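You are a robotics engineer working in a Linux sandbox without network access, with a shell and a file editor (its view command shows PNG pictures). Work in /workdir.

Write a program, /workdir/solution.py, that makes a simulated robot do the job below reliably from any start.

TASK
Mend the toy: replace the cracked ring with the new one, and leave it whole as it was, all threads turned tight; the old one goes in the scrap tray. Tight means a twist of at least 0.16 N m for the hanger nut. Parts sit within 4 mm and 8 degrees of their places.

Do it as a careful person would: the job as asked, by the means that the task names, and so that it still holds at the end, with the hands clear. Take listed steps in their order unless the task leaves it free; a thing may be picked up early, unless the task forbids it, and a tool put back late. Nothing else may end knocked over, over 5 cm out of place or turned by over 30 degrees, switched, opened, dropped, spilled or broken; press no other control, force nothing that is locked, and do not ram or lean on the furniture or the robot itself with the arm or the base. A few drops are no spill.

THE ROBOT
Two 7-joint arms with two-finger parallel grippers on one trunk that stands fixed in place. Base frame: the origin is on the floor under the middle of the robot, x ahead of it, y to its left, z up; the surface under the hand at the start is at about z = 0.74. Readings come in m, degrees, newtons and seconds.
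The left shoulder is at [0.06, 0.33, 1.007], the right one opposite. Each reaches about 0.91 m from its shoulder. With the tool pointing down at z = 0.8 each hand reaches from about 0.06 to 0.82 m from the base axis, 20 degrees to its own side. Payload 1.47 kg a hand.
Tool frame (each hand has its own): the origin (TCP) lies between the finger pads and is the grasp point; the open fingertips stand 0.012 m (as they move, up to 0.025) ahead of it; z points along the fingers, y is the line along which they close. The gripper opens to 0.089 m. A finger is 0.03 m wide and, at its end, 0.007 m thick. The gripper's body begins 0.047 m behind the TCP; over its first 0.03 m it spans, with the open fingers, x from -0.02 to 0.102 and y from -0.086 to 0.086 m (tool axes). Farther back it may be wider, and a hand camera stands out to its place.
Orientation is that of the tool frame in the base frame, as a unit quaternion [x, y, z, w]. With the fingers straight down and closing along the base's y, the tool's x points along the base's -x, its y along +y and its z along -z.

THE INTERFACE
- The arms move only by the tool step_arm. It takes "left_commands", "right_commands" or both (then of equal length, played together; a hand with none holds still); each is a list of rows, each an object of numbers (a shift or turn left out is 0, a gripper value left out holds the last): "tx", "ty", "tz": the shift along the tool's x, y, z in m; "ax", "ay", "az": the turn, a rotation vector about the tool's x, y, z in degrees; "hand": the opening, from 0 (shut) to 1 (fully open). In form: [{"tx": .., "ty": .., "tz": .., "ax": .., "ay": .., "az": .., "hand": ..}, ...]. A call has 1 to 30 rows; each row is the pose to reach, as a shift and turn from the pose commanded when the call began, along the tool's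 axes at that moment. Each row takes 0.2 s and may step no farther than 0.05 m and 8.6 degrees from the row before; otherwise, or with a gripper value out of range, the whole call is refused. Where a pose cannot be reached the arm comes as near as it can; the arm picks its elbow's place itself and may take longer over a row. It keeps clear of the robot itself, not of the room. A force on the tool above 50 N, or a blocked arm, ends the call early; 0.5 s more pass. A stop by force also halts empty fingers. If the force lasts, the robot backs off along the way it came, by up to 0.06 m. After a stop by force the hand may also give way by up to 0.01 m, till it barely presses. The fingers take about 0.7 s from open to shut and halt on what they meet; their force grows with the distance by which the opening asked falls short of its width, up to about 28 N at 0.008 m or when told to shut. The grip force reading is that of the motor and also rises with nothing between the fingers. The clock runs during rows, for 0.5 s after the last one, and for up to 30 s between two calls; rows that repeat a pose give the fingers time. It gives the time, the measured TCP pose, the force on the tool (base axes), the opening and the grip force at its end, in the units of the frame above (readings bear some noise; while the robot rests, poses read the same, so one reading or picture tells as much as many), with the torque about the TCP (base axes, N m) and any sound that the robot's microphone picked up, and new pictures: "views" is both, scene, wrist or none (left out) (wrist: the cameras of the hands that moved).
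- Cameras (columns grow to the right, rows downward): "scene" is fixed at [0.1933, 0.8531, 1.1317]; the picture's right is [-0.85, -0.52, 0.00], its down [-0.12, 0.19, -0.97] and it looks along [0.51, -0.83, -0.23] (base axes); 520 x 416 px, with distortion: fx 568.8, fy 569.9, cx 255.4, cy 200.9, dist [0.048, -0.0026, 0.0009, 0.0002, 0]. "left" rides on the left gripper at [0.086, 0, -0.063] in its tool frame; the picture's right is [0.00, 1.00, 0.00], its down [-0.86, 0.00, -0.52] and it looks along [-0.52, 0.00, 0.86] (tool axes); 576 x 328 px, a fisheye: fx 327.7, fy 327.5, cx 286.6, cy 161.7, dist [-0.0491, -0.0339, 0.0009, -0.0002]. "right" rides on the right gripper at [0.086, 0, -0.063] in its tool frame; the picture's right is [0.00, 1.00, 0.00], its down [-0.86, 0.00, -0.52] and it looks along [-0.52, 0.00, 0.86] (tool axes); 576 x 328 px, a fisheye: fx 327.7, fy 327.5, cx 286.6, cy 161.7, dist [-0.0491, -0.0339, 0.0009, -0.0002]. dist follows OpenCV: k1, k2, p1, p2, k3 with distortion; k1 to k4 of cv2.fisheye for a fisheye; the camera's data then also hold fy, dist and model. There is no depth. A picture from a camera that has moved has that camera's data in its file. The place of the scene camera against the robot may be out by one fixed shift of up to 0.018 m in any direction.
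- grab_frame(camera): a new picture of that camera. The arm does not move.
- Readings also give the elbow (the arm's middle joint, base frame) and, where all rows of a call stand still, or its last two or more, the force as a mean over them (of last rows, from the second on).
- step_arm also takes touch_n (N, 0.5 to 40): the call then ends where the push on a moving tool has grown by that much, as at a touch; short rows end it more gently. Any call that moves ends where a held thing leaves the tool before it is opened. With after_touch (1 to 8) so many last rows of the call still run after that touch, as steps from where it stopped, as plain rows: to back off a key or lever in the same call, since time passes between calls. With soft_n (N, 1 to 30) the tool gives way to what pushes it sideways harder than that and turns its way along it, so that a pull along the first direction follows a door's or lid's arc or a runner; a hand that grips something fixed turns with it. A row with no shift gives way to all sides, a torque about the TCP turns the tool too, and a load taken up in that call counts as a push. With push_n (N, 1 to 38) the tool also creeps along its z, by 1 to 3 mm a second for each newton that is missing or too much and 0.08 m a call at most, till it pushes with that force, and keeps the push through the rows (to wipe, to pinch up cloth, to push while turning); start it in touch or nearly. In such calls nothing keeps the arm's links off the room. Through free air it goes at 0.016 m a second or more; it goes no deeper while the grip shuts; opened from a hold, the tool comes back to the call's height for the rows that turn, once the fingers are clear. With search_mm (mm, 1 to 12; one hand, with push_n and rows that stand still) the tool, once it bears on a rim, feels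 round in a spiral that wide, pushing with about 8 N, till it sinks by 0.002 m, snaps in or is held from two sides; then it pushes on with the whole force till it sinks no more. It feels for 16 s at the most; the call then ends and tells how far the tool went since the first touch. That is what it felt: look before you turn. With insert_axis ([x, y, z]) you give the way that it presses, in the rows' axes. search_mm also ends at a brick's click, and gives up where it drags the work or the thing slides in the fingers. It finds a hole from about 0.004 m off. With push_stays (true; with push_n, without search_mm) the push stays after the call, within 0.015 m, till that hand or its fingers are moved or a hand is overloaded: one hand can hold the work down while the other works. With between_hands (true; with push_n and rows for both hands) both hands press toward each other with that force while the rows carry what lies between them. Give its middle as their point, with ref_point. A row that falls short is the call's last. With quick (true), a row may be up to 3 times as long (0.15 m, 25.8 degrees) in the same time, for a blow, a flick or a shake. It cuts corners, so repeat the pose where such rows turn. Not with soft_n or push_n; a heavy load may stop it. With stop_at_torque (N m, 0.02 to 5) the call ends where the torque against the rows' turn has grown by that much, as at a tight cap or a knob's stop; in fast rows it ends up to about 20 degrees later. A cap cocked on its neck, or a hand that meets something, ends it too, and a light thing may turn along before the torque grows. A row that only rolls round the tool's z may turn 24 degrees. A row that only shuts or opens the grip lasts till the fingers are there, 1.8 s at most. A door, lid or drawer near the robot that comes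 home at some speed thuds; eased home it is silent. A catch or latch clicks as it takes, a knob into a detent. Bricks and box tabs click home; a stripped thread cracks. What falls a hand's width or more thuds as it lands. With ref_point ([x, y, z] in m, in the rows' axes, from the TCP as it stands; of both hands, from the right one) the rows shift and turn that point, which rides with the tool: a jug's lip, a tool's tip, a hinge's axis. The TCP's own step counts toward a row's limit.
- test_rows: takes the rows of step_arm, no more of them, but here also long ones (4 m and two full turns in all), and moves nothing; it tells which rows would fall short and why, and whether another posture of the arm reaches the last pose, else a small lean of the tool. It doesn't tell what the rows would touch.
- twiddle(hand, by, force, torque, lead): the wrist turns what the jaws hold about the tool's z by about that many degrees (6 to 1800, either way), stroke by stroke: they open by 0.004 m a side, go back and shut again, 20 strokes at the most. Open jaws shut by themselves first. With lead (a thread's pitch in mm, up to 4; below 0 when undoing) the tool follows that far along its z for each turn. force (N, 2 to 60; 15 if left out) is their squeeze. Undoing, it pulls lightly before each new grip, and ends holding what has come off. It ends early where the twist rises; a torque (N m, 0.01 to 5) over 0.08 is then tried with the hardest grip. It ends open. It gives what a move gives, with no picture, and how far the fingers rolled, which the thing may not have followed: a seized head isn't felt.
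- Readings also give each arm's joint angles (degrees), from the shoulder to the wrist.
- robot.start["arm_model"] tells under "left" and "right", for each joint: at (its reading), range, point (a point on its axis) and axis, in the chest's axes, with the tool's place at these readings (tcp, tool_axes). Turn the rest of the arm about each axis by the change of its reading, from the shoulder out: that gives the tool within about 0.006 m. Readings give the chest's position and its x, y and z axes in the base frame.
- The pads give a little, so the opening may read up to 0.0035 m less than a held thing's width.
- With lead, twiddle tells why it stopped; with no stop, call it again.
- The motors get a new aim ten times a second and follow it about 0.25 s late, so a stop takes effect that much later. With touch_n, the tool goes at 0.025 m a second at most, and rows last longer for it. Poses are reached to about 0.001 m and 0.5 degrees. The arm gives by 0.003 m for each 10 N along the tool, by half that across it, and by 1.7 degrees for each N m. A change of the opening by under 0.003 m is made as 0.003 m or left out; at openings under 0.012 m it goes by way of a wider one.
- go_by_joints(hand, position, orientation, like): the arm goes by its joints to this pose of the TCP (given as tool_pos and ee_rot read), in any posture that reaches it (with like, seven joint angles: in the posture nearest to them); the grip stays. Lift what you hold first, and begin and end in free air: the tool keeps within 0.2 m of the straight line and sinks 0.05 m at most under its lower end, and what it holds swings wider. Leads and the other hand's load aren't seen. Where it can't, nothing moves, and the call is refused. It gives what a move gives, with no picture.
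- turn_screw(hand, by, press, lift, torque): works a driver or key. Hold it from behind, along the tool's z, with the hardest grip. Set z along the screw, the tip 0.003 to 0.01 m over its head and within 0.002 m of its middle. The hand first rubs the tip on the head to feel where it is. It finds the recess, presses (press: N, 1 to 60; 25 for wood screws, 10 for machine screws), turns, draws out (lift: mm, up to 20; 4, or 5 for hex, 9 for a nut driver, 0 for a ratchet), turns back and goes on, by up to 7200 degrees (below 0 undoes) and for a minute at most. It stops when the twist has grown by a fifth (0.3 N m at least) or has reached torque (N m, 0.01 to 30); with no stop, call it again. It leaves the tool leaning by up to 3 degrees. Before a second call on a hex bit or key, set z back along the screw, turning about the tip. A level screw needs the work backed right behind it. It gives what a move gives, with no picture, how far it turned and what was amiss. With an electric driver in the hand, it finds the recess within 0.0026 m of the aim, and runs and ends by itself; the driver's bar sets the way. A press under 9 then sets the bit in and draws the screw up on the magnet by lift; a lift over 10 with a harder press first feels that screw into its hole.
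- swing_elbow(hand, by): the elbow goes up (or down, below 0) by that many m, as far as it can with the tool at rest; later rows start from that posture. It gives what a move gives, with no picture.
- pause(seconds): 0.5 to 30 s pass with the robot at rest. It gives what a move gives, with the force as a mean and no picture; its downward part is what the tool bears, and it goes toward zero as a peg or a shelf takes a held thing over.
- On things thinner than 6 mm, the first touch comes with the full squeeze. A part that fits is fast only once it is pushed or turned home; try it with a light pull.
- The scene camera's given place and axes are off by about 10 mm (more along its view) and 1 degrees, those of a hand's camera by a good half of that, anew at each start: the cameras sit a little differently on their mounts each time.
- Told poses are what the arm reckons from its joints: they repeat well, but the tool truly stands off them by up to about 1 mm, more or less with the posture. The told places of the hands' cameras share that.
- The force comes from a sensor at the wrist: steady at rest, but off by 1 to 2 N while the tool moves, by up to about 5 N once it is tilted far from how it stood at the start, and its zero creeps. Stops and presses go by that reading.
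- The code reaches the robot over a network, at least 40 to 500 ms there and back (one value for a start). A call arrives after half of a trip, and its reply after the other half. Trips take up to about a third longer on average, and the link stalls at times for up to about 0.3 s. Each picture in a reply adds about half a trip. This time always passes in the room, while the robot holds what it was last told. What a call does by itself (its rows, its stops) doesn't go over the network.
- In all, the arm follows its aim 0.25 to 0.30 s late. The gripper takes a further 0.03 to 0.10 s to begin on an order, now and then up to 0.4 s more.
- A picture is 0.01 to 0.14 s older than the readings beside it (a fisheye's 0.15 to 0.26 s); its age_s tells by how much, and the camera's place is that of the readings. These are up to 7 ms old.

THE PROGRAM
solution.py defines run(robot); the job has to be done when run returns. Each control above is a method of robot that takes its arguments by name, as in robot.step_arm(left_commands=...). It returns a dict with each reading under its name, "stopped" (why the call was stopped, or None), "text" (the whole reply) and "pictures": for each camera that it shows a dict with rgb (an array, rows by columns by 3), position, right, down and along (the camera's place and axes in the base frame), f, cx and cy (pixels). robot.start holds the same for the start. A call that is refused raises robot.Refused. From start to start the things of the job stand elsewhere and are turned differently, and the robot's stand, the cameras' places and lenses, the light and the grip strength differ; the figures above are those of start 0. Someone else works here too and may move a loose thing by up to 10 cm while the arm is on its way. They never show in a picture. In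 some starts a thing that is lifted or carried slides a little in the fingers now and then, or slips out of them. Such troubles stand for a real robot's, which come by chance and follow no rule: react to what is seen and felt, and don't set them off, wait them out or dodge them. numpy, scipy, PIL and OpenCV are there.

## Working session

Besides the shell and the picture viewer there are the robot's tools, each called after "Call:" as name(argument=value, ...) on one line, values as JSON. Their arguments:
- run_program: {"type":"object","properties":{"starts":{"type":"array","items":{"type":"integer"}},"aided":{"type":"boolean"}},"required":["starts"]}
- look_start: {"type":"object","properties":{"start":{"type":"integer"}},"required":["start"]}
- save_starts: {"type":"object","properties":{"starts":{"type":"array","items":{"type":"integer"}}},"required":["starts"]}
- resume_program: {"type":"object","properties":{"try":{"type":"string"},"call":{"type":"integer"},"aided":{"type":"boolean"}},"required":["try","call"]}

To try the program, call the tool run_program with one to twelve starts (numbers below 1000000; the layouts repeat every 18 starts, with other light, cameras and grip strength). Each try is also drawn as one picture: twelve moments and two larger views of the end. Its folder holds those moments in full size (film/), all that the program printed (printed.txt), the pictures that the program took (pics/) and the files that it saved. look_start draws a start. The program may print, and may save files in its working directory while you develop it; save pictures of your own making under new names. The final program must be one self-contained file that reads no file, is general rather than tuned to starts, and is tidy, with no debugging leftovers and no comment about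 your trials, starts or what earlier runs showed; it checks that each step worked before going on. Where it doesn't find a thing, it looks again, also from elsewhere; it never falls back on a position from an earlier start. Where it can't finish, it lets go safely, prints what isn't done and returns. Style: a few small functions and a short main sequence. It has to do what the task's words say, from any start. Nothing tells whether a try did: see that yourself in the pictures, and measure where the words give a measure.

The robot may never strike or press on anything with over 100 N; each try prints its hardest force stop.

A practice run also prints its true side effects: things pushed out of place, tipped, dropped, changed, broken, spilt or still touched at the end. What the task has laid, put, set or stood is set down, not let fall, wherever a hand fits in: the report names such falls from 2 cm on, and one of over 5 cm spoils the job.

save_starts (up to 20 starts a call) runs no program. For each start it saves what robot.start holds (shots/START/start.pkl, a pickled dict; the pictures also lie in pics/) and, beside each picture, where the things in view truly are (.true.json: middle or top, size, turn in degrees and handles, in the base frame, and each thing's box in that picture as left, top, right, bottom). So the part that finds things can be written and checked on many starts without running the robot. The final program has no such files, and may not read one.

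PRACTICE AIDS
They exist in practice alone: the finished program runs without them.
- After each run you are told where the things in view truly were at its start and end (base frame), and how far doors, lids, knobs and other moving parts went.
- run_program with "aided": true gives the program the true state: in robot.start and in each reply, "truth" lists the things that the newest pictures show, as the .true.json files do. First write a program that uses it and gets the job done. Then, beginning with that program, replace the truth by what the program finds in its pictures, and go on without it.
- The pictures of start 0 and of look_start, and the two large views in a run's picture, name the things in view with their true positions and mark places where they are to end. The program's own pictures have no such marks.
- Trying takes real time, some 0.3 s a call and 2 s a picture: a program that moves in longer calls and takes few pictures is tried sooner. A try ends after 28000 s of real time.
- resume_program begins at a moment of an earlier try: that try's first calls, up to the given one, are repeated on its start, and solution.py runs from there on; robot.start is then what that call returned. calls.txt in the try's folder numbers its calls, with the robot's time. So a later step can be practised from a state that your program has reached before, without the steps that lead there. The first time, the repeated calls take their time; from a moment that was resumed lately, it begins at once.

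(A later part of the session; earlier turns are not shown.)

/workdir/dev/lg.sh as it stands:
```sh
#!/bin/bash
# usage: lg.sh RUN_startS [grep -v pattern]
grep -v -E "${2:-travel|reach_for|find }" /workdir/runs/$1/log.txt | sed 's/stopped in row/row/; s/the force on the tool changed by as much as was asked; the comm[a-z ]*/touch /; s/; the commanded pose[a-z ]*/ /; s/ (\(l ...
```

Call:
run_program(starts=[3,9,14,17], aided=true)

```text
start 3: the program ran to its end; ended at 3809 s after 1088 calls; force stops 0; side effects: toy nut on the floor; toy old was dropped, not set down; picture: runs/022_start3/film.png
truly, at the start (base frame, m): toy spindle middle [0.667, 0.176, 0.829], turned -173.0 degrees; ring middle [0.53, 0.039, 0.753], turned 133.0 degrees; pink salt lick middle [0.667, 0.176, 0.817], turned -173.0 degrees; yellow roller middle [0.667, 0.176, 0.851], turned -173.0 degrees; brown molasses lick middle [0.667, 0.176, 0.885], turned -173.0 degrees; hanger nut middle [0.667, 0.176, 0.93], turned -173.0 degrees; cracked ring middle [0.667, 0.176, 0.783], turned -173.0 degrees; toy scrap top [0.675, -0.05, 0.744], turned -90.0 degrees
truly, at the end (base frame, m): toy spindle middle [0.673, 0.184, 0.829], turned -169.0 degrees; ring middle [0.673, 0.184, 0.783], turned -167.0 degrees; pink salt lick middle [0.673, 0.183, 0.817], turned -60.0 degrees; yellow roller middle [0.673, 0.183, 0.851], turned -77.0 degrees; brown molasses lick middle [0.674, 0.185, 0.885], turned -73.0 degrees; hanger nut middle [0.361, 0.863, 0.014], turned 50.0 degrees; cracked ring middle [0.48, -0.024, 0.753], turned 106.0 degrees; toy scrap top [0.675, -0.05, 0.744], turned -90.0 degrees
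Looking again: the brown lick slipped from the fingers.
Looking again: the brown lick slipped from the fingers.
Looking again: the yellow roller slipped from the fingers.
Looking again: the pink lick slipped from the fingers.
Looking again: the pink lick still lies on its side.
Looking again: the cracked ring slipped from the fingers.
Looking again: the hanger nut slipped from the fingers.
Looking again: the hanger nut is nowhere to be seen.
Looking again: the hanger nut is nowhere to be seen.
Looking again: the hanger nut is nowhere to be seen.
Looking again: the hanger nut is nowhere to be seen.
Looking again: the hanger nut is nowhere to be seen.
Looking again: the hanger nut is nowhere to be seen.
Looking again: the hanger nut is nowhere to be seen.
Looking again: the hanger nut is nowhere to be seen.
Looking again: the hanger nut is nowhere to be seen.
Looking again: the hanger nut is nowhere to be seen.
Looking again: the hanger nut is nowhere to be seen.
Looking again: the hanger nut is nowhere to be seen.
Looking again: the hanger nut is nowhere to be seen.
Looking again: the hanger nut is nowhere to be seen.
Looking again: the hanger nut is nowhere to be seen.
Looking again: the hanger nut is nowhere to be seen.
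Looking again: the hanger nut is nowhere to be seen.
Not done: the cracked ring is not in the tray; the toy is not whole; the nut is not tight

start 9: the program ran to its end; ended at 1618 s after 676 calls; force stops 0; side effects: none; picture: runs/022_start9/film.png
truly, at the start (base frame, m): toy spindle middle [0.623, 0.278, 0.829], turned -116.0 degrees; ring middle [0.572, 0.141, 0.753], turned -159.0 degrees; pink salt lick middle [0.623, 0.278, 0.817], turned -116.0 degrees; yellow roller middle [0.623, 0.278, 0.851], turned -116.0 degrees; brown molasses lick middle [0.623, 0.278, 0.885], turned -116.0 degrees; hanger nut middle [0.623, 0.278, 0.93], turned -116.0 degrees; cracked ring middle [0.623, 0.278, 0.783], turned -116.0 degrees; toy scrap top [0.545, -0.031, 0.744], turned 76.0 degrees
truly, at the end (base frame, m): toy spindle middle [0.628, 0.289, 0.829], turned -115.0 degrees; ring middle [0.628, 0.289, 0.783], turned 27.0 degrees; pink salt lick middle [0.629, 0.288, 0.817], turned 154.0 degrees; yellow roller middle [0.629, 0.289, 0.851], turned -117.0 degrees; brown molasses lick middle [0.629, 0.288, 0.885], turned -128.0 degrees; hanger nut middle [0.628, 0.289, 0.93], turned -11.0 degrees; cracked ring middle [0.545, -0.031, 0.757], turned -163.0 degrees; toy scrap top [0.545, -0.031, 0.744], turned 76.0 degrees; scrap tray middle [0.545, -0.031, 0.755], turned 76.0 degrees
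Looking again: the hanger nut slipped from the fingers.
Looking again: the new ring slipped from the fingers.
Looking again: the hanger nut still lies on its side.
Looking again: the brown lick slipped from the fingers.
Looking again: the yellow roller slipped from the fingers.
Looking again: the fingers did not close on the pink lick.
Looking again: the pink lick slipped from the fingers.
Looking again: the left hand fell short.
The toy is mended.

start 14: the program ran to its end; ended at 2129 s after 861 calls; force stops 0; side effects: toy old on the floor; picture: runs/022_start14/film.png
truly, at the start (base frame, m): toy spindle middle [0.551, 0.247, 0.829], turned -99.0 degrees; ring middle [0.499, 0.056, 0.753], turned 125.0 degrees; pink salt lick middle [0.551, 0.247, 0.817], turned -99.0 degrees; yellow roller middle [0.551, 0.247, 0.851], turned -99.0 degrees; brown molasses lick middle [0.551, 0.247, 0.885], turned -99.0 degrees; hanger nut middle [0.551, 0.247, 0.93], turned -99.0 degrees; cracked ring middle [0.551, 0.247, 0.783], turned -99.0 degrees; toy scrap top [0.675, -0.15, 0.744], turned -90.0 degrees
truly, at the end (base frame, m): 
Looking again: the yellow roller slipped from the fingers.
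Looking again: the pink lick slipped from the fingers.
Looking again: the cracked ring slipped from the fingers.
Looking again: the cracked ring is nowhere to be seen.
Looking again: the cracked ring is nowhere to be seen.
Looking again: the cracked ring is nowhere to be seen.
Looking again: the cracked ring is nowhere to be seen.
Looking again: the cracked ring is nowhere to be seen.
Looking again: the cracked ring is nowhere to be seen.
Looking again: the cracked ring is nowhere to be seen.
Looking again: the cracked ring is nowhere to be seen.
Looking again: the cracked ring is nowhere to be seen.
Looking again: the cracked ring is nowhere to be seen.
Looking again: the cracked ring is nowhere to be seen.
Looking again: the cracked ring is nowhere to be seen.
Looking again: the cracked ring is nowhere to be seen.
Looking again: the cracked ring is nowhere to be seen.
Looking again: the cracked ring is nowhere to be seen.
Looking again: the cracked ring is nowhere to be seen.
Looking again: the cracked ring is nowhere to be seen.
Looking again: the cracked ring is nowhere to be seen.
Looking again: the cracked ring is nowhere to be seen.
Looking again: the cracked ring is nowhere to be seen.
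Looking again: the cracked ring is nowhere to be seen.
Not done: the cracked ring is not in the tray; the toy is not whole; the nut is not tight

start 17: the program ran to its end; ended at 2103 s after 782 calls; force stops 0; side effects: toy yellow on the floor; picture: runs/022_start17/film.png
truly, at the start (base frame, m): toy spindle middle [0.524, 0.246, 0.829], turned -91.0 degrees; ring middle [0.697, 0.2, 0.753], turned 129.0 degrees; pink salt lick middle [0.524, 0.246, 0.817], turned -91.0 degrees; yellow roller middle [0.524, 0.246, 0.851], turned -91.0 degrees; brown molasses lick middle [0.524, 0.246, 0.885], turned -91.0 degrees; hanger nut middle [0.524, 0.246, 0.93], turned -91.0 degrees; cracked ring middle [0.524, 0.246, 0.783], turned -91.0 degrees; toy scrap top [0.582, -0.023, 0.744], turned -90.0 degrees; scrap tray middle [0.582, -0.023, 0.755], turned -90.0 degrees
truly, at the end (base frame, m): toy spindle middle [0.525, 0.247, 0.829], turned -90.0 degrees; ring middle [0.525, 0.248, 0.783], turned -16.0 degrees; pink salt lick middle [0.526, 0.247, 0.817], turned -115.0 degrees; brown molasses lick middle [0.63, 0.411, 0.761], turned -84.0 degrees; hanger nut middle [0.449, 0.411, 0.763], turned 32.0 degrees; cracked ring middle [0.585, -0.023, 0.757], turned -105.0 degrees; toy scrap top [0.582, -0.023, 0.744], turned -90.0 degrees; scrap tray middle [0.582, -0.023, 0.755], turned -90.0 degrees
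Looking again: the hanger nut slipped from the fingers.
Looking again: the yellow roller slipped from the fingers.
Looking again: the new ring still lies on its side.
Looking again: the new ring slipped from the fingers.
Looking again: the yellow roller is not where it was.
Looking again: the pink lick slipped from the fingers.
Looking again: the yellow roller is not where it was.
Looking again: the yellow roller is not where it was.
Looking again: the yellow roller is not where it was.
Looking again: the yellow roller is not where it was.
Looking again: the left hand has no room at the yellow roller.
Looking again: the yellow roller is not where it was.
Looking again: the yellow roller is nowhere to be seen.
Looking again: the yellow roller is not where it was.
Looking again: the yellow roller is not where it was.
Looking again: the yellow roller is not where it was.
Looking again: the yellow roller is not where it was.
Looking again: the yellow roller is nowhere to be seen.
Looking again: the yellow roller is nowhere to be seen.
Looking again: the yellow roller is not where it was.
Looking again: the yellow roller is not where it was.
Looking again: the yellow roller is nowhere to be seen.
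Looking again: the yellow roller is not where it was.
Looking again: the yellow roller is not where it was.
Not done: the toy is not whole; the nut is not tight
```

```bash
cd /workdir; for s in 3 9 14 17; do echo "== $s"; dev/lg.sh 022_start$s "XXX" 150 | grep -E "DROP|TROUBLE|LYING|shift|~|pick \w+ (120|90|70)" | grep -v "nowhere" | awk '{k=$3$4$5; if (!(k==p && $3=="~")) print; p=k}' | sed 's/support.*//' | head -48; done
```

```text
== 3
 53 118.5 ~ toy spindle ([0.667, 0.176, 0.829], -173.0, 0) -> ([0.67, 0.18, 0.829], -172.0, 0)
 106 361.9 DROP brown lick [0.589, 0.266, 0.803]
 110 370.4 TROUBLE travel the brown lick slipped from the fingers 
 120 389.0 shift brown lick
 121 395.9 pick left 70 brown lick
 134 422.3 ~ brown molasses lick ([0.611, 0.249, 0.789], -177.0, 1) -> ([0.611, 0.233, 0.762], -78.0, 180)
 136 426.2 TROUBLE travel the brown lick slipped from the fingers 
 146 444.4 shift brown lick
 147 451.2 pick left 70 brown lick
 161 479.4 ~ brown molasses lick ([0.611, 0.233, 0.773], -79.0, 180) -> ([0.614, 0.23, 0.761], -84.0, 180)
 189 547.5 DROP yellow roller [0.594, 0.334, 0.858]
 193 556.4 TROUBLE travel the yellow roller slipped from the fingers 
 220 627.0 DROP pink lick [0.592, 0.308, 0.862]
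 224 635.7 TROUBLE travel the pink lick slipped from the fingers 
 235 655.7 find pink lick [0.558, 0.376, 0.74, 98.206] 0.92 LYING 90
 235 655.7 shift pink lick
 236 674.2 pick left 90 pink lick
 260 734.4 TROUBLE shift the pink lick still lies on its side 
 269 748.0 find pink lick [0.604, 0.452, 0.74, 70.372] 0.82 LYING 90
 269 748.0 shift pink lick
 270 761.2 pick left 120 pink lick
 313 881.2 DROP cracked ring [0.533, -0.025, 0.838]
 317 891.0 TROUBLE travel the cracked ring slipped from the fingers 
 327 910.4 find cracked ring [0.476, -0.007, 0.74, 123.926] 0.79 LYING 90
 411 1095.8 shift yellow roller
 412 1097.9 pick left 90 yellow roller
 490 1263.4 ~ brown molasses lick ([0.512, 0.329, 0.761], -73.0, 180) -> ([0.505, 0.331, 0.761], -73.0, 180)
 490 1263.4 ~ cracked ring ([0.67, 0.18, 0.783], -172.0, 0) -> ([0.48, -0.024, 0.753], 106.0, 0)
 530 1351.6 ~ toy spindle ([0.67, 0.18, 0.829], -172.0, 0) -> ([0.674, 0.184, 0.829], -170.0, 0)
 532 1357.2 pick left 90 hanger nut
 545 1385.5 TROUBLE travel the hanger nut slipped from the fingers 
 546 1387.4 ~ hanger nut ([0.436, 0.456, 0.777], -170.0, 63) -> ([0.357, 0.858, 0.014], 51.0, 120)
 656 1830.5 find cracked ring [0.476, -0.007, 0.74, -59.705] 0.76 LYING 90
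== 9
 54 105.1 ~ toy spindle ([0.623, 0.278, 0.829], -116.0, 0) -> ([0.625, 0.283, 0.829], -116.0, 0)
 71 271.9 DROP hanger nut [0.556, 0.403, 0.978]
 75 280.6 TROUBLE travel the hanger nut slipped from the fingers 
 93 309.4 find hanger nut [0.599, 0.372, 0.74, 295.238] 0.84 LYING 90
 93 309.4 shift new ring
 94 316.0 pick left 90 new ring
 107 340.9 DROP new ring [0.53, 0.47, 0.958]
 111 351.0 TROUBLE travel the new ring slipped from the fingers 
 121 363.6 find new ring [0.542, 0.45, 0.74, 82.827] 0.91 LYING 90
 121 363.6 find hanger nut [0.599, 0.372, 0.74, 295.068] 0.84 LYING 90
 121 363.6 shift new ring
 122 369.4 pick left 120 new ring
 145 422.8 ~ ring ([0.528, 0.471, 0.76], 34.0, 164) -> ([0.524, 0.47, 0.753], 34.0, 180)
 149 435.6 shift hanger nut
 150 436.9 pick left 90 hanger nut
 171 483.3 TROUBLE shift the hanger nut still lies on its side 
 180 493.3 find hanger nut [0.429, 0.33, 0.74, 231.868] 0.5 LYING 90
 183 510.7 find hanger nut [0.429, 0.33, 0.74, 231.868] 0.5 LYING 90
 204 572.2 DROP brown lick [0.63, 0.416, 0.822]
 208 580.5 TROUBLE travel the brown lick slipped from the fingers 
 218 595.3 find hanger nut [0.43, 0.33, 0.74, 233.203] 0.52 LYING 90
 221 614.2 find hanger nut [0.43, 0.33, 0.74, 233.203] 0.52 LYING 90
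 224 628.4 find hanger nut [0.431, 0.326, 0.74, 82.571] 0.82 LYING 115
 224 628.4 shift hanger nut
 225 635.4 pick left 120 hanger nut
 247 689.4 ~ hanger nut ([0.695, 0.508, 0.772], -4.0, 16) -> ([0.692, 0.506, 0.763], -9.0, 0)
 271 740.7 DROP yellow roller [0.428, 0.332, 0.799]
 275 749.0 TROUBLE travel the yellow roller slipped from the fingers 
 399 1007.0 ~ pink salt lick ([0.631, 0.611, 0.761], -84.0, 0) -> ([0.689, 0.631, 0.761], -84.0, 0)
 404 1012.4 TROUBLE pick the fingers did not close on the pink lick 
 414 1027.7 find cracked ring [0.54, -0.02, 0.74, -56.592] 0.72 LYING 90
 432 1067.0 DROP pink lick [0.579, 0.396, 0.862]
 436 1076.2 ~ brown molasses lick ([0.667, 0.384, 0.761], -140.0, 180) -> ([0.684, 0.384, 0.761], -131.0, 180)
 436 1076.2 TROUBLE travel the pink lick slipped from the fingers 
 446 1090.5 shift pink lick
 447 1098.8 pick left 70 pink lick
 454 1107.8 TROUBLE travel the left hand fell short 
 463 1120.3 find cracked ring [0.539, -0.019, 0.74, 125.882] 0.77 LYING 90
 463 1120.3 shift pink lick
 464 1128.3 pick left 90 pink lick
 556 1304.7 ~ toy spindle ([0.625, 0.283, 0.829], -116.0, 0) -> ([0.628, 0.284, 0.829], -116.0, 0)
 627 1433.6 pick left 90 hanger nut
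== 14
 54 104.0 ~ toy spindle ([0.551, 0.247, 0.829], -99.0, 0) -> ([0.552, 0.253, 0.829], -98.0, 0)
 134 404.5 DROP yellow roller [0.593, 0.433, 0.838]
 138 413.3 TROUBLE travel the yellow roller slipped from the fingers 
 165 474.9 DROP pink lick [0.611, 0.485, 0.842]
 169 483.8 TROUBLE travel the pink lick slipped from the fingers 
 197 551.3 DROP cracked ring [0.484, 0.083, 0.838]
 201 559.7 TROUBLE travel the cracked ring slipped from the fingers 
== 17
 68 291.5 DROP hanger nut [0.477, 0.404, 0.981]
 72 301.7 TROUBLE travel the hanger nut slipped from the fingers 
 89 335.5 find hanger nut [0.442, 0.353, 0.74, 175.279] 0.72 LYING 115
 89 335.5 shift hanger nut
 90 346.1 pick left 120 hanger nut
 113 405.9 ~ hanger nut ([0.476, 0.43, 0.772], 55.0, 17) -> ([0.466, 0.432, 0.763], 49.0, 0)
 163 532.0 DROP yellow roller [0.466, 0.462, 0.858]
 167 541.9 ~ hanger nut ([0.466, 0.432, 0.763], 49.0, 0) -> ([0.475, 0.398, 0.763], 36.0, 0)
 167 541.9 TROUBLE travel the yellow roller slipped from the fingers 
 168 543.9 ~ yellow roller ([0.424, -0.577, 0.028], 95.0, 90) -> ([0.458, -0.996, 0.028], -85.0, 90)
 178 562.8 find new ring [0.685, 0.206, 0.74, -28.202] 0.91 LYING 90
 178 562.8 shift new ring
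 179 572.8 pick left 90 new ring
 201 630.8 TROUBLE shift the new ring still lies on its side 
 285 853.1 DROP new ring [0.517, 0.477, 0.859]
 289 862.2 TROUBLE travel the new ring slipped from the fingers 
 299 881.7 find yellow roller [0.607, -0.764, 0.74, 183.346] 0.63 LYING 90
 299 881.7 shift yellow roller
 300 897.4 pick right 70 yellow roller
 304 905.2 TROUBLE locate the yellow roller is not where it was 
 313 924.5 shift new ring
 314 946.1 pick left 90 new ring
 325 970.8 ~ ring ([0.529, 0.504, 0.841], 58.0, 0) -> ([0.531, 0.44, 0.753], 7.0, 180)
 403 1139.6 DROP pink lick [0.616, 0.437, 0.862]
 407 1149.3 TROUBLE travel the pink lick slipped from the fingers 
 417 1168.3 shift hanger nut
 477 1309.7 shift yellow roller
 482 1322.3 TROUBLE locate the yellow roller is not where it was 
 491 1340.1 shift yellow roller
 495 1352.9 TROUBLE locate the yellow roller is not where it was 
 504 1370.9 shift yellow roller
 508 1384.1 TROUBLE locate the yellow roller is not where it was 
 517 1402.4 shift yellow roller
 521 1415.2 TROUBLE locate the yellow roller is not where it was 
 536 1449.2 find yellow roller [0.626, -0.788, 0.74, 0.593] 0.72 LYING 90
 536 1449.2 shift yellow roller
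 537 1455.0 pick left 90 yellow roller
 537 1455.0 TROUBLE reach_for the left hand has no room at the yellow roller 
 546 1468.6 find cracked ring [0.577, -0.013, 0.74, 120.456] 0.73 LYING 90
 546 1468.6 shift yellow roller
 547 1475.6 pick right 70 yellow roller
 550 1481.4 TROUBLE locate the yellow roller is not where it was 
 590 1587.3 shift yellow roller
 591 1594.3 pick right 70 yellow roller
 594 1600.1 TROUBLE locate the yellow roller is not where it was 
 603 1618.2 shift yellow roller
 607 1631.7 TROUBLE locate the yellow roller is not where it was 
 616 1650.1 shift yellow roller
```

```bash
cd /workdir; dev/lg.sh 022_start3 "XXX" 200 | awk '$1>=120 && $1<=137 || $1>=532 && $1<=546' | sed 's/support.*//'; sed -n '540,547p' runs/022_start3/calls.txt | cut -c1-260; echo; dev/lg.sh 022_start17 "XXX" 200 | awk '$1>=178 && $1<=212 || $1>=313 && $1<=328' | grep -v "find \(toy\|scrap\|hang\|yell\)" | sed 's/support.*//'
```

```text
 120 389.0 locate toy [0.6712, 0.1781] 0.59 
 120 389.0 stack ['pale', 'pink', 'yellow']
 120 389.0 find scrap tray [0.677, -0.05, 0.74, 90.102] 0.75 
 120 389.0 find new ring [0.53, 0.04, 0.74, 37.027] 0.9 
 120 389.0 find brown lick [0.61, 0.233, 0.74, 0.0] 0.91 
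 120 389.0 find hanger nut [0.63, 0.37, 0.74, -24.975] 0.8 
 120 389.0 mend
 120 389.0 make_room
 120 389.0 shift brown lick
 121 395.9 pick left 70 brown lick
 121 395.9 reach_for left 70 brown lick 0.034 0
 122 398.4 travel l [0.54, 0.303, 1.001] -45 70 [12, -9, -13, 126, 16, 50, 124]
 124 399.7 locate brown lick [0.6097, 0.2334] 0.79 
 127 410.5 travel l [0.61, 0.233, 0.85] -45 70 [14, 17, -6, 121, 29, 29, 119]
 128 410.5 locate brown lick [0.6094, 0.2341] 0.61 
 134 422.3 ~ brown molasses lick ([0.611, 0.249, 0.789], -177.0, 1) -> ([0.611, 0.233, 0.762], -78.0, 180)
 135 424.4 park left
 135 424.4 set_down left [0.53, 0.31, 0.74] -37.44
 136 426.2 * step_arm left row 4: the held thing left the tool [0.6089, 0.2354, 0.8227] [0.0, -0.6, -0.3] 0.0389 
 136 426.2 TROUBLE travel the brown lick slipped from the fingers 
 136 426.2 survey
 532 1357.2 pause 0.0629 [0.02, 0.05, -0.05] [-0.8, -1.8, 20.3]
 532 1357.2 start_nut
 532 1357.2 pick left 90 hanger nut
 532 1357.2 reach_for left 90 hanger nut 0.027 0
 533 1359.9 travel l [0.607, 0.389, 1.0] -41 90 [-4, 15, -2, 93, 1, 72, 132]
 535 1361.2 locate hanger nut [0.6297, 0.3707] 0.78 err [-1.3, 1.7, 0.0] yaw -6 ty -166.0 tilt 0
 538 1371.7 travel l [0.63, 0.371, 0.85] -41 90 [-2, 27, -2, 101, 2, 52, 134]
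 539 1371.7 locate hanger nut [0.6299, 0.3704] 0.57 err [-1.1, 1.4, 0.0] yaw -1 ty -166.0 tilt 0
 544 1383.1 bring_over_tip left -48.27 90
 545 1385.5 * step_arm left row 8: the held thing left the tool [0.6306, 0.3696, 0.9754] [0.1, 0.0, -0.2] 0.0266 
 545 1385.5 SOUND ['heard: thud']
 545 1385.5 TROUBLE travel the hanger nut slipped from the fingers 
 545 1385.5 survey
 546 1387.4 ~ hanger nut ([0.436, 0.456, 0.777], -170.0, 63) -> ([0.357, 0.858, 0.014], 51.0, 120)
 546 1387.4 SOUND ['heard: thud']
540 1377.1 s step_arm
541 1378.6 s step_arm
542 1378.9 s grab_frame
543 1381.0 s step_arm
544 1383.1 s step_arm
545 1385.5 s step_arm
546 1387.4 s step_arm
547 1389.2 s step_arm

 178 562.8 locate toy [0.5259, 0.2465] 0.68 err [0.9, -0.5, 0.0] yaw 91 ty -91.0 tilt 0
 178 562.8 stack ['pale', 'pink']
 178 562.8 find new ring [0.685, 0.206, 0.74, -28.202] 0.91 LYING 90
 178 562.8 find brown lick [0.63, 0.41, 0.74, 0.0] 0.88 
 178 562.8 mend
 178 562.8 make_room
 178 562.8 shift new ring
 179 572.8 pick left 90 new ring
 179 572.8 reach_for left 90 new ring 0.03 0
 180 576.2 travel l [0.659, 0.219, 1.0] -26 90 [6, 28, 7, 74, -3, 78, 166]
 182 577.5 locate new ring [0.6917, 0.2017] 0.48 err [-5.3, 1.7, 0.0] yaw 23 ty 129.0 tilt 0
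 185 590.0 travel l [0.692, 0.202, 0.85] -26 90 [8, 41, 5, 78, -4, 61, 167]
 186 590.0 locate new ring [0.6905, 0.2009] 0.36 err [-6.5, 0.9, 0.0] yaw 23 ty 129.0 tilt 0
 191 602.1 park left
 191 602.1 set_down left [0.53, 0.51, 0.74] -99.02
 194 610.7 travel l [0.531, 0.51, 0.799] -99 90 [-32, 21, 11, 120, -6, 39, 64]
 195 614.9 * step_arm left row 16: touch [0.5309, 0.5099, 0.7711] [0.1, 0.1, -0.3] 0.0527 
 196 616.3 * step_arm left row 2: touch [0.5308, 0.5099, 0.7711] [0.1, 0.2, -0.4] 0.0527 
 201 630.8 * go_by_joints left [0.4402, 0.3894, 1.0795] [0.1, 0.1, -0.5] 0.0649 
 201 630.8 TROUBLE shift the new ring still lies on its side 
 201 630.8 survey
 210 644.3 locate toy [0.5265, 0.2456] 0.65 err [1.5, -1.4, -0.0] yaw 91 ty -91.0 tilt 0
 210 644.3 stack ['pale', 'pink']
 210 644.3 find new ring [0.53, 0.504, 0.74, 14.282] 0.91 
 210 644.3 find brown lick [0.63, 0.409, 0.74, 0.0] 0.9 
 210 644.3 mend
 210 644.3 make_room
 211 654.3 pick left 46 pink lick
 211 654.3 reach_for left 46 pink lick 0.034 0.003
 212 656.7 travel l [0.454, 0.32, 1.0] -46 70 [4, -26, -9, 141, 15, 53, 121]
 313 924.5 locate toy [0.5263, 0.2454] 0.81 
 313 924.5 stack []
 313 924.5 find cracked ring [0.585, -0.029, 0.74, 21.297] 0.8 
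 313 924.5 find new ring [0.53, 0.44, 0.74, 6.39] 0.95 
 313 924.5 find pink lick [0.71, 0.51, 0.74, 0.0] 0.91 
 313 924.5 find brown lick [0.63, 0.409, 0.74, 0.0] 0.88 
 313 924.5 mend
 313 924.5 make_room
 313 924.5 put_on new ring
 313 924.5 shift new ring
 314 946.1 pick left 90 new ring
 314 946.1 reach_for left 90 new ring 0.03 0
 315 948.2 travel l [0.5, 0.442, 1.0] -2 90 [-2, -4, -12, 116, -1, 68, 165]
 317 949.7 locate new ring [0.5305, 0.44] 0.9 
 320 960.9 travel l [0.53, 0.44, 0.85] -2 90 [-2, 12, -12, 123, 3, 45, 162]
 321 960.9 locate new ring [0.5302, 0.4398] 0.66 
 325 970.8 ~ ring ([0.529, 0.504, 0.841], 58.0, 0) -> ([0.531, 0.44, 0.753], 7.0, 180)
 326 972.9 park left
 326 972.9 set_down left [0.53, 0.51, 0.74] -14.02
```

```bash
cd /workdir; dev/lg.sh 022_start9 "XXX" 230 | awk '$1>=149 && $1<=186 || $1>=394 && $1<=404 || $1>=446 && $1<=455' | grep -v "find \(toy\|scrap\|new\|yell\)"
```

```text
 149 435.6 * go_by_joints left [0.4401, 0.3897, 1.0803] [0.4, 0.1, -0.1] 0.0639 
 149 435.6 shift hanger nut
 150 436.9 pick left 90 hanger nut
 150 436.9 reach_for left 90 hanger nut 0.027 0
 151 439.4 travel l [0.586, 0.399, 1.0] -65 90 [-4, 11, -4, 99, 1, 71, 106]
 153 440.8 locate hanger nut [0.6, 0.3724] 0.88 err [-6.0, 13.4, 6.0] yaw -91 ty 27.0 tilt 90
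 157 452.8 travel l [0.6, 0.372, 0.851] -65 90 [-1, 21, -4, 110, 2, 49, 109]
 158 452.8 locate hanger nut [0.6004, 0.3721] 0.69 err [-5.6, 13.1, 6.0] yaw -89 ty 27.0 tilt 90
 163 462.1 park left
 163 462.1 set_down left [0.43, 0.33, 0.74] -125
 165 466.2 travel l [0.43, 0.331, 0.793] -125 90 [-5, 1, 5, 150, 0, 29, 55]
 166 470.0 * step_arm left row 16: touch [0.4304, 0.3305, 0.7665] [0.6, 0.1, 0.1] 0.0425 
 167 471.0 * step_arm left row 2: touch [0.4306, 0.33, 0.7665] [0.5, 0.1, -0.1] 0.0425 
 171 483.3 TROUBLE shift the hanger nut still lies on its side support [0.88, 0.71, 0.7, 0.69] [[-23.0, -19.0, 12.0, 117.0, 4.0, 81.0, 147.0], [24.0, -18.0, -12.0, 117.0, -4.0, 82.0, -146.0]]
 171 483.3 survey
 180 493.3 locate toy [0.6256, 0.2813] 0.75 err [1.6, -0.7, -0.0] yaw 115 ty -115.0 tilt 0
 180 493.3 stack ['pale', 'pink', 'yellow', 'brown']
 180 493.3 find hanger nut [0.429, 0.33, 0.74, 231.868] 0.5 LYING 90
 183 510.7 find hanger nut [0.429, 0.33, 0.74, 231.868] 0.5 LYING 90
 186 525.0 find hanger nut [0.431, 0.346, 0.74, -4.129] 0.86 
 186 525.0 mend
 186 525.0 make_room
 396 999.8 travel l [0.588, 0.619, 0.849] -10 46 [-20, 23, -15, 117, 84, 34, 66]
 397 999.8 locate pink lick [0.6309, 0.6115] 0.93 err [-0.1, 0.5, 0.0] yaw 115 ty -84.0 tilt 0
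 399 1007.0 ~ pink salt lick ([0.631, 0.611, 0.761], -84.0, 0) -> ([0.689, 0.631, 0.761], -84.0, 0)
 404 1012.4 TROUBLE pick the fingers did not close on the pink lick support [0.88, 0.93, 0.93, 0.93] [[-21.0, 37.0, -11.0, 107.0, 95.0, 32.0, 58.0], [8.0, -18.0, 1.0, 117.0, 0.0, 81.0, -150.0]]
 404 1012.4 survey
 446 1090.5 locate toy [0.627, 0.2835] 0.6 err [1.0, -0.5, 0.0] yaw 115 ty -115.0 tilt 0
 446 1090.5 stack ['green']
 446 1090.5 find cracked ring [0.546, -0.035, 0.74, 18.384] 0.74 
 446 1090.5 find pink lick [0.616, 0.365, 0.74, 0.0] 0.96 
 446 1090.5 find brown lick [0.682, 0.384, 0.74, 0.0] 0.67 
 446 1090.5 find hanger nut [0.691, 0.507, 0.74, 12.729] 0.79 
 446 1090.5 mend
 446 1090.5 make_room
 446 1090.5 shift pink lick
 447 1098.8 pick left 70 pink lick
 447 1098.8 reach_for left 70 pink lick 0.034 0
 454 1107.8 TROUBLE travel the left hand fell short support [0.0, 0.0, 0.0, 0.0] [[-16.0, 58.0, 4.0, 22.0, 10.0, 114.0, 44.0], [8.0, -18.0, 1.0, 117.0, 0.0, 81.0, -150.0]]
 454 1107.8 survey
```

```bash
cd /workdir; ls; wc -l src/*.py; cat src/build.sh; cat src/ed.py
```

```text
dev
my
pics
runs
shots
solution.py
src
src_bak1
src_bak2
start0
   80 src/a_base.py
  131 src/b_vision.py
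  170 src/c_things.py
  180 src/d_hand.py
  636 src/e_job.py
    4 src/ed.py
   20 src/p.py
   99 src/z_log.py
 1320 total
#!/bin/bash
cd /workdir/src; cat a_base.py b_vision.py c_things.py d_hand.py e_job.py > ../dev/v.py
if [ "$1" = final ]; then cp ../dev/v.py ../solution.py; else cat ../dev/v.py z_log.py > ../solution.py; fi
python3 -m pyflakes ../dev/v.py 2>/dev/null; python3 -c "import ast;ast.parse(open('../solution.py').read())"; wc -l ../dev/v.py
def sub(f,a,b,n=1):
    s=open(f).read(); assert s.count(a)>=1,(f,a); open(f,'w').write(s.replace(a,b) if n==0 else s.replace(a,b,n))
def swap(f,start,end,new):
    s=open(f).read(); a=s.index(start); b=s.index(end,a+1) if end else len(s); open(f,'w').write(s[:a]+new+s[b:])
```

```bash
cd /workdir; cat src/a_base.py src/b_vision.py
```

```text
"""Mend the stacking toy: swap its cracked ring for the new one and tighten the hanger nut."""
from contextlib import suppress
from copy import copy
from itertools import product

import cv2
import numpy as np
from scipy import ndimage
from scipy.optimize import least_squares
from scipy.spatial.transform import Rotation

UP = np.array([0.0, 0.0, 1.0])
TABLE = 0.74
HUB, SHOULDER, TIP = 0.030, 0.162, 0.178  # heights on the spindle, from its foot
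PITCH, TIGHT = 1.5, 0.25                  # the nut's thread in mm, and the twist to give it in N m
TILTED, STEEP, UPRIGHT, BACK = 46, 70, 90, 120  # pitches of a hand; tilted, it clears the shaft
# Headings open to the wrist at each pitch, from the direction in which the arm reaches out.
TURNS = {TILTED: range(-80, -13, 2), STEEP: range(-335, -24, 5), UPRIGHT: range(-335, -14, 5), BACK: range(-335, -24, 5)}
LOW, HIGH = 0.85, 1.0                     # tool heights that clear loose parts, and the whole toy
MOUNT_LEEWAY = [0.006] * 3 + [0.01] * 3  # how far a hand's camera may sit off, in m and radians
WIDE, NARROW = (18, 10, 5, 3, 3), (6, 3, 3)  # pixels searched for edges, round by round

# Colours as log red/green, log green/blue and log green, followed by the spread of each.
WOOD_RGB = (190, 152, 98)
COLOURS = {
    'wood': (0.21, 0.40, 5.0, 0.06, 0.08, 0.30), 'paper': (0.02, 0.15, 5.0, 0.05, 0.06, 0.50),
    'grey': (-0.04, -0.01, 4.7, 0.06, 0.07, 0.70), 'red': (1.00, 0.05, 4.2, 0.28, 0.15, 0.50),
    'green': (-0.80, 0.55, 4.7, 0.25, 0.16, 0.55), 'pale': (-0.25, 0.27, 4.7, 0.12, 0.10, 0.45),
    'pink': (0.22, 0.11, 5.0, 0.09, 0.07, 0.40), 'yellow': (0.20, 1.25, 4.9, 0.10, 0.30, 0.50),
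    'brown': (0.41, 0.32, 4.1, 0.12, 0.12, 0.35),
}


class Trouble(Exception):
    """A step did not work out; the job goes on from a fresh look."""


# ---------------------------------------------------------------- geometry

def level(heading):
    return np.array([np.cos(np.radians(heading)), np.sin(np.radians(heading)), 0.0])


def bearing(vector):
    return np.degrees(np.arctan2(vector[1], vector[0]))


def wrap(angle, period):
    return (angle + period / 2) % period - period / 2


def at_height(point, z):
    return np.array([point[0], point[1], z])


def apart(a, b):
    return np.hypot(a[0] - b[0], a[1] - b[1])


def attitude(heading, pitch):
    """Tool axes as columns: fingers pitched down along the heading, closing level, camera below."""
    z = level(heading) * np.cos(np.radians(pitch)) - UP * np.sin(np.radians(pitch))
    y = level(heading + 90)
    return np.column_stack([np.cross(y, z), y, z])


def circle(radius, z, count=48):
    return np.array([radius * level(a) + z * UP for a in np.arange(count) * 360 / count])


def drum(radius, low, high, chamfer, count=48):
    return np.vstack([circle(radius - chamfer, low, count), circle(radius, low + chamfer, count),
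                      circle(radius, high - chamfer, count), circle(radius - chamfer, high, count)])


def placed(points, pose):
    """Points of a thing in the base frame; a pose is x, y, z, yaw and two tilts."""
    return points @ Rotation.from_euler('zxy', pose[3:], degrees=True).as_matrix().T + pose[:3]


# ---------------------------------------------------------------- pictures

class View:
    """A picture with its camera; mount corrects the camera's told place and axes."""

    def __init__(self, picture, mount=np.zeros(6), gains=1):
        self.picture, self.mount = picture, mount
        self.eye = np.array(picture['position'])
        self.axes = np.array([picture['right'], picture['down'], picture['along']]).T
        self.rgb = cv2.GaussianBlur((picture['rgb'] * gains).astype(np.float32), (0, 0), 0.7)

    def project(self, points, mount=None):
        mount = self.mount if mount is None else mount
        rays = ((points - self.eye) @ self.axes - mount[:3]) @ Rotation.from_rotvec(mount[3:]).as_matrix()
        off_axis = np.linalg.norm(rays[..., :2], axis=-1) + 1e-12
        angle = np.arctan2(off_axis, rays[..., 2])
        lens, k = self.picture, self.picture['dist']
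        if lens['model'] == 'fisheye':
            radius = angle * np.polyval([k[3], k[2], k[1], k[0], 1], angle ** 2)
        else:
            slope = np.tan(np.minimum(angle, 1.0))
            radius = slope * np.polyval([k[4], k[1], k[0], 1], slope ** 2)
        radius = np.where(angle < 1.1, radius, 9.0)
        return rays[..., :2] * (radius / off_axis)[..., None] * [lens['f'], lens['fy']] + [lens['cx'], lens['cy']]

    def sample(self, pixels):
        """Colours at a table of pixel places, NaN outside the picture."""
        return cv2.remap(self.rgb, pixels.astype(np.float32), None, cv2.INTER_LINEAR,
                         borderMode=cv2.BORDER_CONSTANT, borderValue=(np.nan,) * 3)

    def shows(self, colour, points):
        return likeness(self.sample(self.project(points)), colour)

    def outline(self, points, pose):
        """Points of a convex piece that lie on its silhouette, their pixels and outward normals."""
        world = placed(points, pose)
        rays = world - self.eye
        ahead = rays.mean(0) / np.linalg.norm(rays.mean(0))
        side = np.cross(self.axes[:, 1], ahead)
        flat = np.column_stack([rays @ side, rays @ np.cross(ahead, side)]) / (rays @ ahead)[:, None]
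        hull = cv2.convexHull((1000 * flat).astype(np.float32), returnPoints=False).ravel()
        hull = np.append(hull, hull[0])
        run = np.append(0, np.cumsum(np.linalg.norm(np.diff(flat[hull], axis=0), axis=1)))
        marks = np.linspace(0, run[-1], 96, endpoint=False)
        rim = np.column_stack([np.interp(marks, run, points[hull, k]) for k in range(3)])
        pixels = self.project(placed(rim, pose))
        normals = (np.roll(pixels, -1, 0) - np.roll(pixels, 1, 0))[:, ::-1] * [1, -1]
        return rim, pixels, normals / (np.linalg.norm(normals, axis=1)[:, None] + 1e-9)

    def edges(self, pieces, pose, reach):
        """Silhouette points in view, where their edges really lie (or NaN), and their normals."""
        outlines = [self.outline(points, pose) for points, _ in pieces]
        steps = np.arange(-reach - 3, reach + 3.1, 0.5)
        for (_, colour), (rim, pixels, normals) in zip(pieces, outlines):
            keep = np.all((pixels > 4) & (pixels < np.array(self.rgb.shape[1::-1]) - 5), axis=1)
            for _, other, _ in outlines:
                if other is not pixels:
                    cover = other.astype(np.float32)
                    keep &= [cv2.pointPolygonTest(cover, tuple(p), True) < -1 for p in pixels]
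            if colour and keep.any():
                rim, pixels, normals = rim[keep], pixels[keep], normals[keep]
                lines = pixels[:, None] + steps[:, None] * normals[:, None]
                along = (normals[:, ::-1] * [1, -1])[:, None]
                profiles = np.mean([self.sample(lines + k * along) for k in (-1, 0, 1)], axis=0)
                shifts = steps[0] + 0.5 * colour_ends(profiles, colour)
                yield rim, pixels + shifts[:, None] * normals, normals


def likeness(rgb, colour):
    """How surely pixels have this colour rather than another, from 0 to 1."""
    logs = np.log(rgb + 12.0)
    tint = np.concatenate([-np.diff(logs, axis=-1), logs[..., 1:2]], axis=-1)
    odds = {name: (1 + np.sum(((tint - c[:3]) / c[3:]) ** 2, axis=-1) / 8) ** -5 for name, c in COLOURS.items()}
    return odds[colour] / (sum(odds.values()) + 0.002)


def colour_ends(profiles, colour):
    """Fractional index at which each profile leaves the colour, NaN where it does not."""
    like = likeness(profiles, colour)
    inner, outer = like[:, 2:-10], like[:, 10:-2]
    slope = np.nan_to_num(np.linalg.norm(profiles[:, 7:-5] - profiles[:, 5:-7], axis=-1))
    score = np.nan_to_num(slope * np.maximum(inner - outer, 0) * np.sqrt(inner))
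    rows, best = np.arange(len(score)), score.argmax(1)
    for _ in range(4):
        best = np.clip(best, 1, slope.shape[1] - 2)
        before, peak, after = (slope[rows, best + k] for k in (-1, 0, 1))
        index = 6 + best + 0.5 * (before - after) / (before - 2 * peak + after - 1e-6)
        best = best - 1 + np.argmax([before, peak, after], axis=0)
    return np.where((score.max(1) > 1.5) & (peak >= np.maximum(before, after)), index, np.nan)


def fit(views, pieces, pose, leeway, mount_leeway=None, reaches=WIDE):
    """Fit coloured pieces to the edges in the views, and the views' common mount if it has leeway.

    Returns the pose and the share of the silhouettes that the edges bear out."""
    first = np.append(pose, views[0].mount)
    scale = np.append(leeway, mount_leeway or np.zeros(6))
    loose = np.eye(12)[:, scale > 0] * scale[:, None]
    change = np.zeros(loose.shape[1])

    def misses(change):
        pose, mount = np.split(first + loose @ change, 2)
        return np.concatenate([[np.nan]] + [
            np.sum((view.project(placed(rim, pose), mount if mount_leeway else None) - found) * normals, 1)
            for view, rim, found, normals in edges])

    for reach in reaches:
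        edges = [(view, *edge) for view in views for edge in view.edges(pieces, pose, reach)]
        change = least_squares(lambda c: np.append(np.nan_to_num(misses(c)), c), change,
                               loss='soft_l1', f_scale=reach / 6).x
        pose, mount = np.split(first + loose @ change, 2)
        if mount_leeway:
            views[0].mount[:] = mount
    miss = np.abs(misses(change))
    return pose, np.sum(np.exp(-0.5 * np.nan_to_num(miss, nan=9.0) ** 2)) / max(len(miss), 24)


def best_fit(views, thing, leeway, turns=(0,), shifts=()):
    """The best of the fits that begin at a thing's known pose or shifted from it, with each of these turns."""
    best = (thing.pose, 0)
    for shift in [np.zeros(3), *shifts]:
        for turn, reaches in product(turns, (NARROW, WIDE)):
            pose, support = fit(views, thing.pieces(), thing.pose + [*shift, turn, 0, 0], leeway, reaches=reaches)
            support -= thing.doubt(views[0], pose)
            if support > best[1]:
                best = (pose, support)
        if best[1] > 0.6:
            break
    return best
```

```bash
cd /workdir; cat src/c_things.py
```

```text
# ---------------------------------------------------------------- things

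class Thing:
    """Something on the table: its convex shape, its colour, and the height at which it is gripped."""

    lies = (0, 90)  # the angles, from upright, at which it can come to rest
    lift = 0.028    # how far it is carried above what it has to clear, as it may slide in the fingers

    def __init__(self, name, colour, shape, grip=0.030, lobes=0, eye=0.0):
        self.name, self.colour, self.grip, self.pose = name, colour, grip, None
        self.standing = shape, lobes, eye
        self.lay(0)

    def lay(self, angle):
        """Take it as tipped over by this angle, with its top toward its own x."""
        shape, lobes, eye = self.standing
        if angle:
            shape = placed(shape, [0, 0, 0, 180 / (lobes or 1), 0, angle])
            shape, lobes, eye = shape - [shape[:, 0].mean(), 0, shape[:, 2].min()], 1 if eye else 2, 0
        self.lying, self.shape, self.lobes, self.eye = angle, shape, lobes, eye
        self.radius, self.height = np.linalg.norm(shape[:, :2], axis=1).max(), shape[:, 2].max()
        self.width = np.ptp(shape[:, 0]) - 0.002

    def doubt(self, view, pose):
        """What speaks against a pose that suits the silhouette."""
        return 0

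    def put(self, pose):
        self.pose = np.array(pose, dtype=float)

    def pieces(self):
        return [(self.shape, self.colour)]

    def probes(self):
        """Points that have the thing's colour from most sides."""
        return circle(0.55 * self.radius, self.height / 2, 8)

    def columns(self):
        """Upright cylinders that enclose it: x, y, radius, top."""
        return [(*self.pose[:2], self.radius, self.pose[2] + self.height + self.eye)]


class Toy(Thing):
    """The spindle with the parts that are on it; the top one may hang a gap above its seat."""

    lies, lift = (0,), 0.012

    def __init__(self):
        super().__init__('toy', 'red', drum(0.048, 0, 0.006, 0.0015), grip=0.196)
        self.stack, self.gap = [], 0

    def put(self, pose):
        super().put(pose)
        for i, part in enumerate(self.stack):
            part.put([*(self.pose[:3] + self.seat(i) * UP), 0 if part.pose is None else part.pose[3], 0, 0])

    def seat(self, count=None):
        """Height over the foot at which a part rests on so many others."""
        below = self.stack[:count]
        return HUB + sum(part.height for part in below) + self.gap * (len(below) >= len(self.stack) - 1)

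    def top(self):
        return max(TIP, self.seat() + sum(part.eye for part in self.stack))

    def pieces(self):
        parts = [(part.shape + self.seat(i) * UP, None if part.lobes else part.colour)
                 for i, part in enumerate(self.stack)]
        shaft = (drum(0.012, self.seat(), self.top() + 0.003, 0), None)
        return [(self.shape, 'red'), (drum(0.024, 0.006, HUB, 0), 'red'), shaft] + parts

    def probes(self):
        return circle(0.038, 0.005, 12)

    def columns(self):
        sizes = [(self.radius, self.height), (0.028, self.seat()), (0.014, self.top())]
        return [(*self.pose[:2], radius, TABLE + top) for radius, top in sizes]


class Tray(Thing):
    """The scrap tray, of which only the walls are in the way."""

    lies = (0,)

    def __init__(self):
        corners = [drum(0.010, 0, 0.029, 0, 16) + [x, y, 0] for x in (-0.053, 0.053) for y in (-0.043, 0.043)]
        super().__init__('scrap tray', 'grey', np.vstack(corners), lobes=2)

    def columns(self):
        rim = circle(1, 0, 40)
        rim = rim / np.abs(rim).max(1, keepdims=True) * [0.061, 0.051, 0]
        return [(x, y, 0.007, TABLE + self.height) for x, y, _ in placed(rim, self.pose)]


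class Nut(Thing):
    """The hanger nut; when it has fallen over, its steel eye tells which way round it lies."""

    lies = (0, 90, 115)

    def __init__(self):
        shape = np.vstack([drum(0.0226, 0, 0.0145, 0, 12), circle(0.0185, 0.0195, 12)])
        super().__init__('hanger nut', 'red', shape, grip=0.027, lobes=12, eye=0.028)

    def doubt(self, view, pose):
        eye = placed(drum(0.008, 0.015, 0.031, 0.004, 6), [*self.shape.mean(0), 0, 0, self.lying])
        return 0.2 * bool(self.lying) * np.nan_to_num(view.shows('wood', placed(eye, pose)[None])).mean()


def ring(name, colour, radius=0.0271, chamfer=0.003):
    return Thing(name, colour, drum(radius, 0, 0.026, chamfer, 8), lobes=8)


def lick(name, colour):
    return Thing(name, colour, drum(0.028, 0, 0.042, 0.002), grip=0.034)


def table_grid(cell):
    x, y = np.meshgrid(np.arange(0.25, 0.95, cell), np.arange(-0.85, 0.85, cell), indexing='ij')
    return np.stack([x, y, np.full_like(x, TABLE)], axis=-1)


def place_on_table(thing, views, leeway, any_turn, shifts=()):
    """The pose near the known one that the views bear out best, and how well they do."""
    period = 360 / thing.lobes if thing.lobes else 0
    turns = np.arange(0, period, min(period / 4, 30)) if any_turn and period else [0]
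    return best_fit(views, thing, [leeway, leeway, 0, period / (3 if any_turn else 30), 0, 0], turns, shifts)


def patches(thing, views, margin):
    """Places on the table where the thing's colour stands free, best first, each with its clearest views."""
    grid = table_grid(0.01)
    grid = (grid if margin is None else grid[margin > 0]).reshape(-1, 1, 3)
    within, around = grid + thing.probes(), grid + circle(thing.radius + 0.018, thing.height / 3, 12)

    def share(colours, points):
        return np.array([np.nan_to_num(sum(view.shows(c, points) for c in colours)).mean(1) for view in views])

    inside, bare = share([thing.colour], within), share(['wood'], within)
    free = share({'wood', 'grey'} - {thing.colour}, around)
    score = np.sum(inside ** 2 * free, 0) / (1 + np.sum(inside + 2 * bare, 0))
    while score.max() > 0.12:
        peak = score.argmax()
        distance = np.linalg.norm(grid[:, 0] - grid[peak], axis=1)
        place = np.average(grid[:, 0], 0, (distance < 0.04) * score ** 6)
        yield place, [views[i] for i in np.argsort(-inside[:, peak])[:2]]
        score[distance < 0.05] = 0


def best_lie(thing, place, views, lies):
    """Support, pose and lie of the thing's best fit at a place, in any one of the views."""
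    trial, fits = copy(thing), []
    trial.pose = np.append(place[:3], [0, 0, 0])
    for view, lie in product(views, lies):
        trial.lay(lie)
        pose, support = place_on_table(trial, [view], 0.02, True)
        fits.append((support - 0.04 * bool(lie), pose, lie))
    return max(fits, key=lambda fit: fit[0])


def find(thing, views, margin, toy):
    """Try the thing's shape on the patches of its colour, and return the best fit that is not on the toy."""
    best = (0, None, 0)
    for place, clearest in patches(thing, views, margin):
        support, pose, lie = best_lie(thing, place, clearest, thing.lies)
        if support > best[0] and (thing is toy or apart(pose, toy.pose) > 0.05):
            best = (support, pose, lie)
        if best[0] > 0.7:
            break
    return best
```

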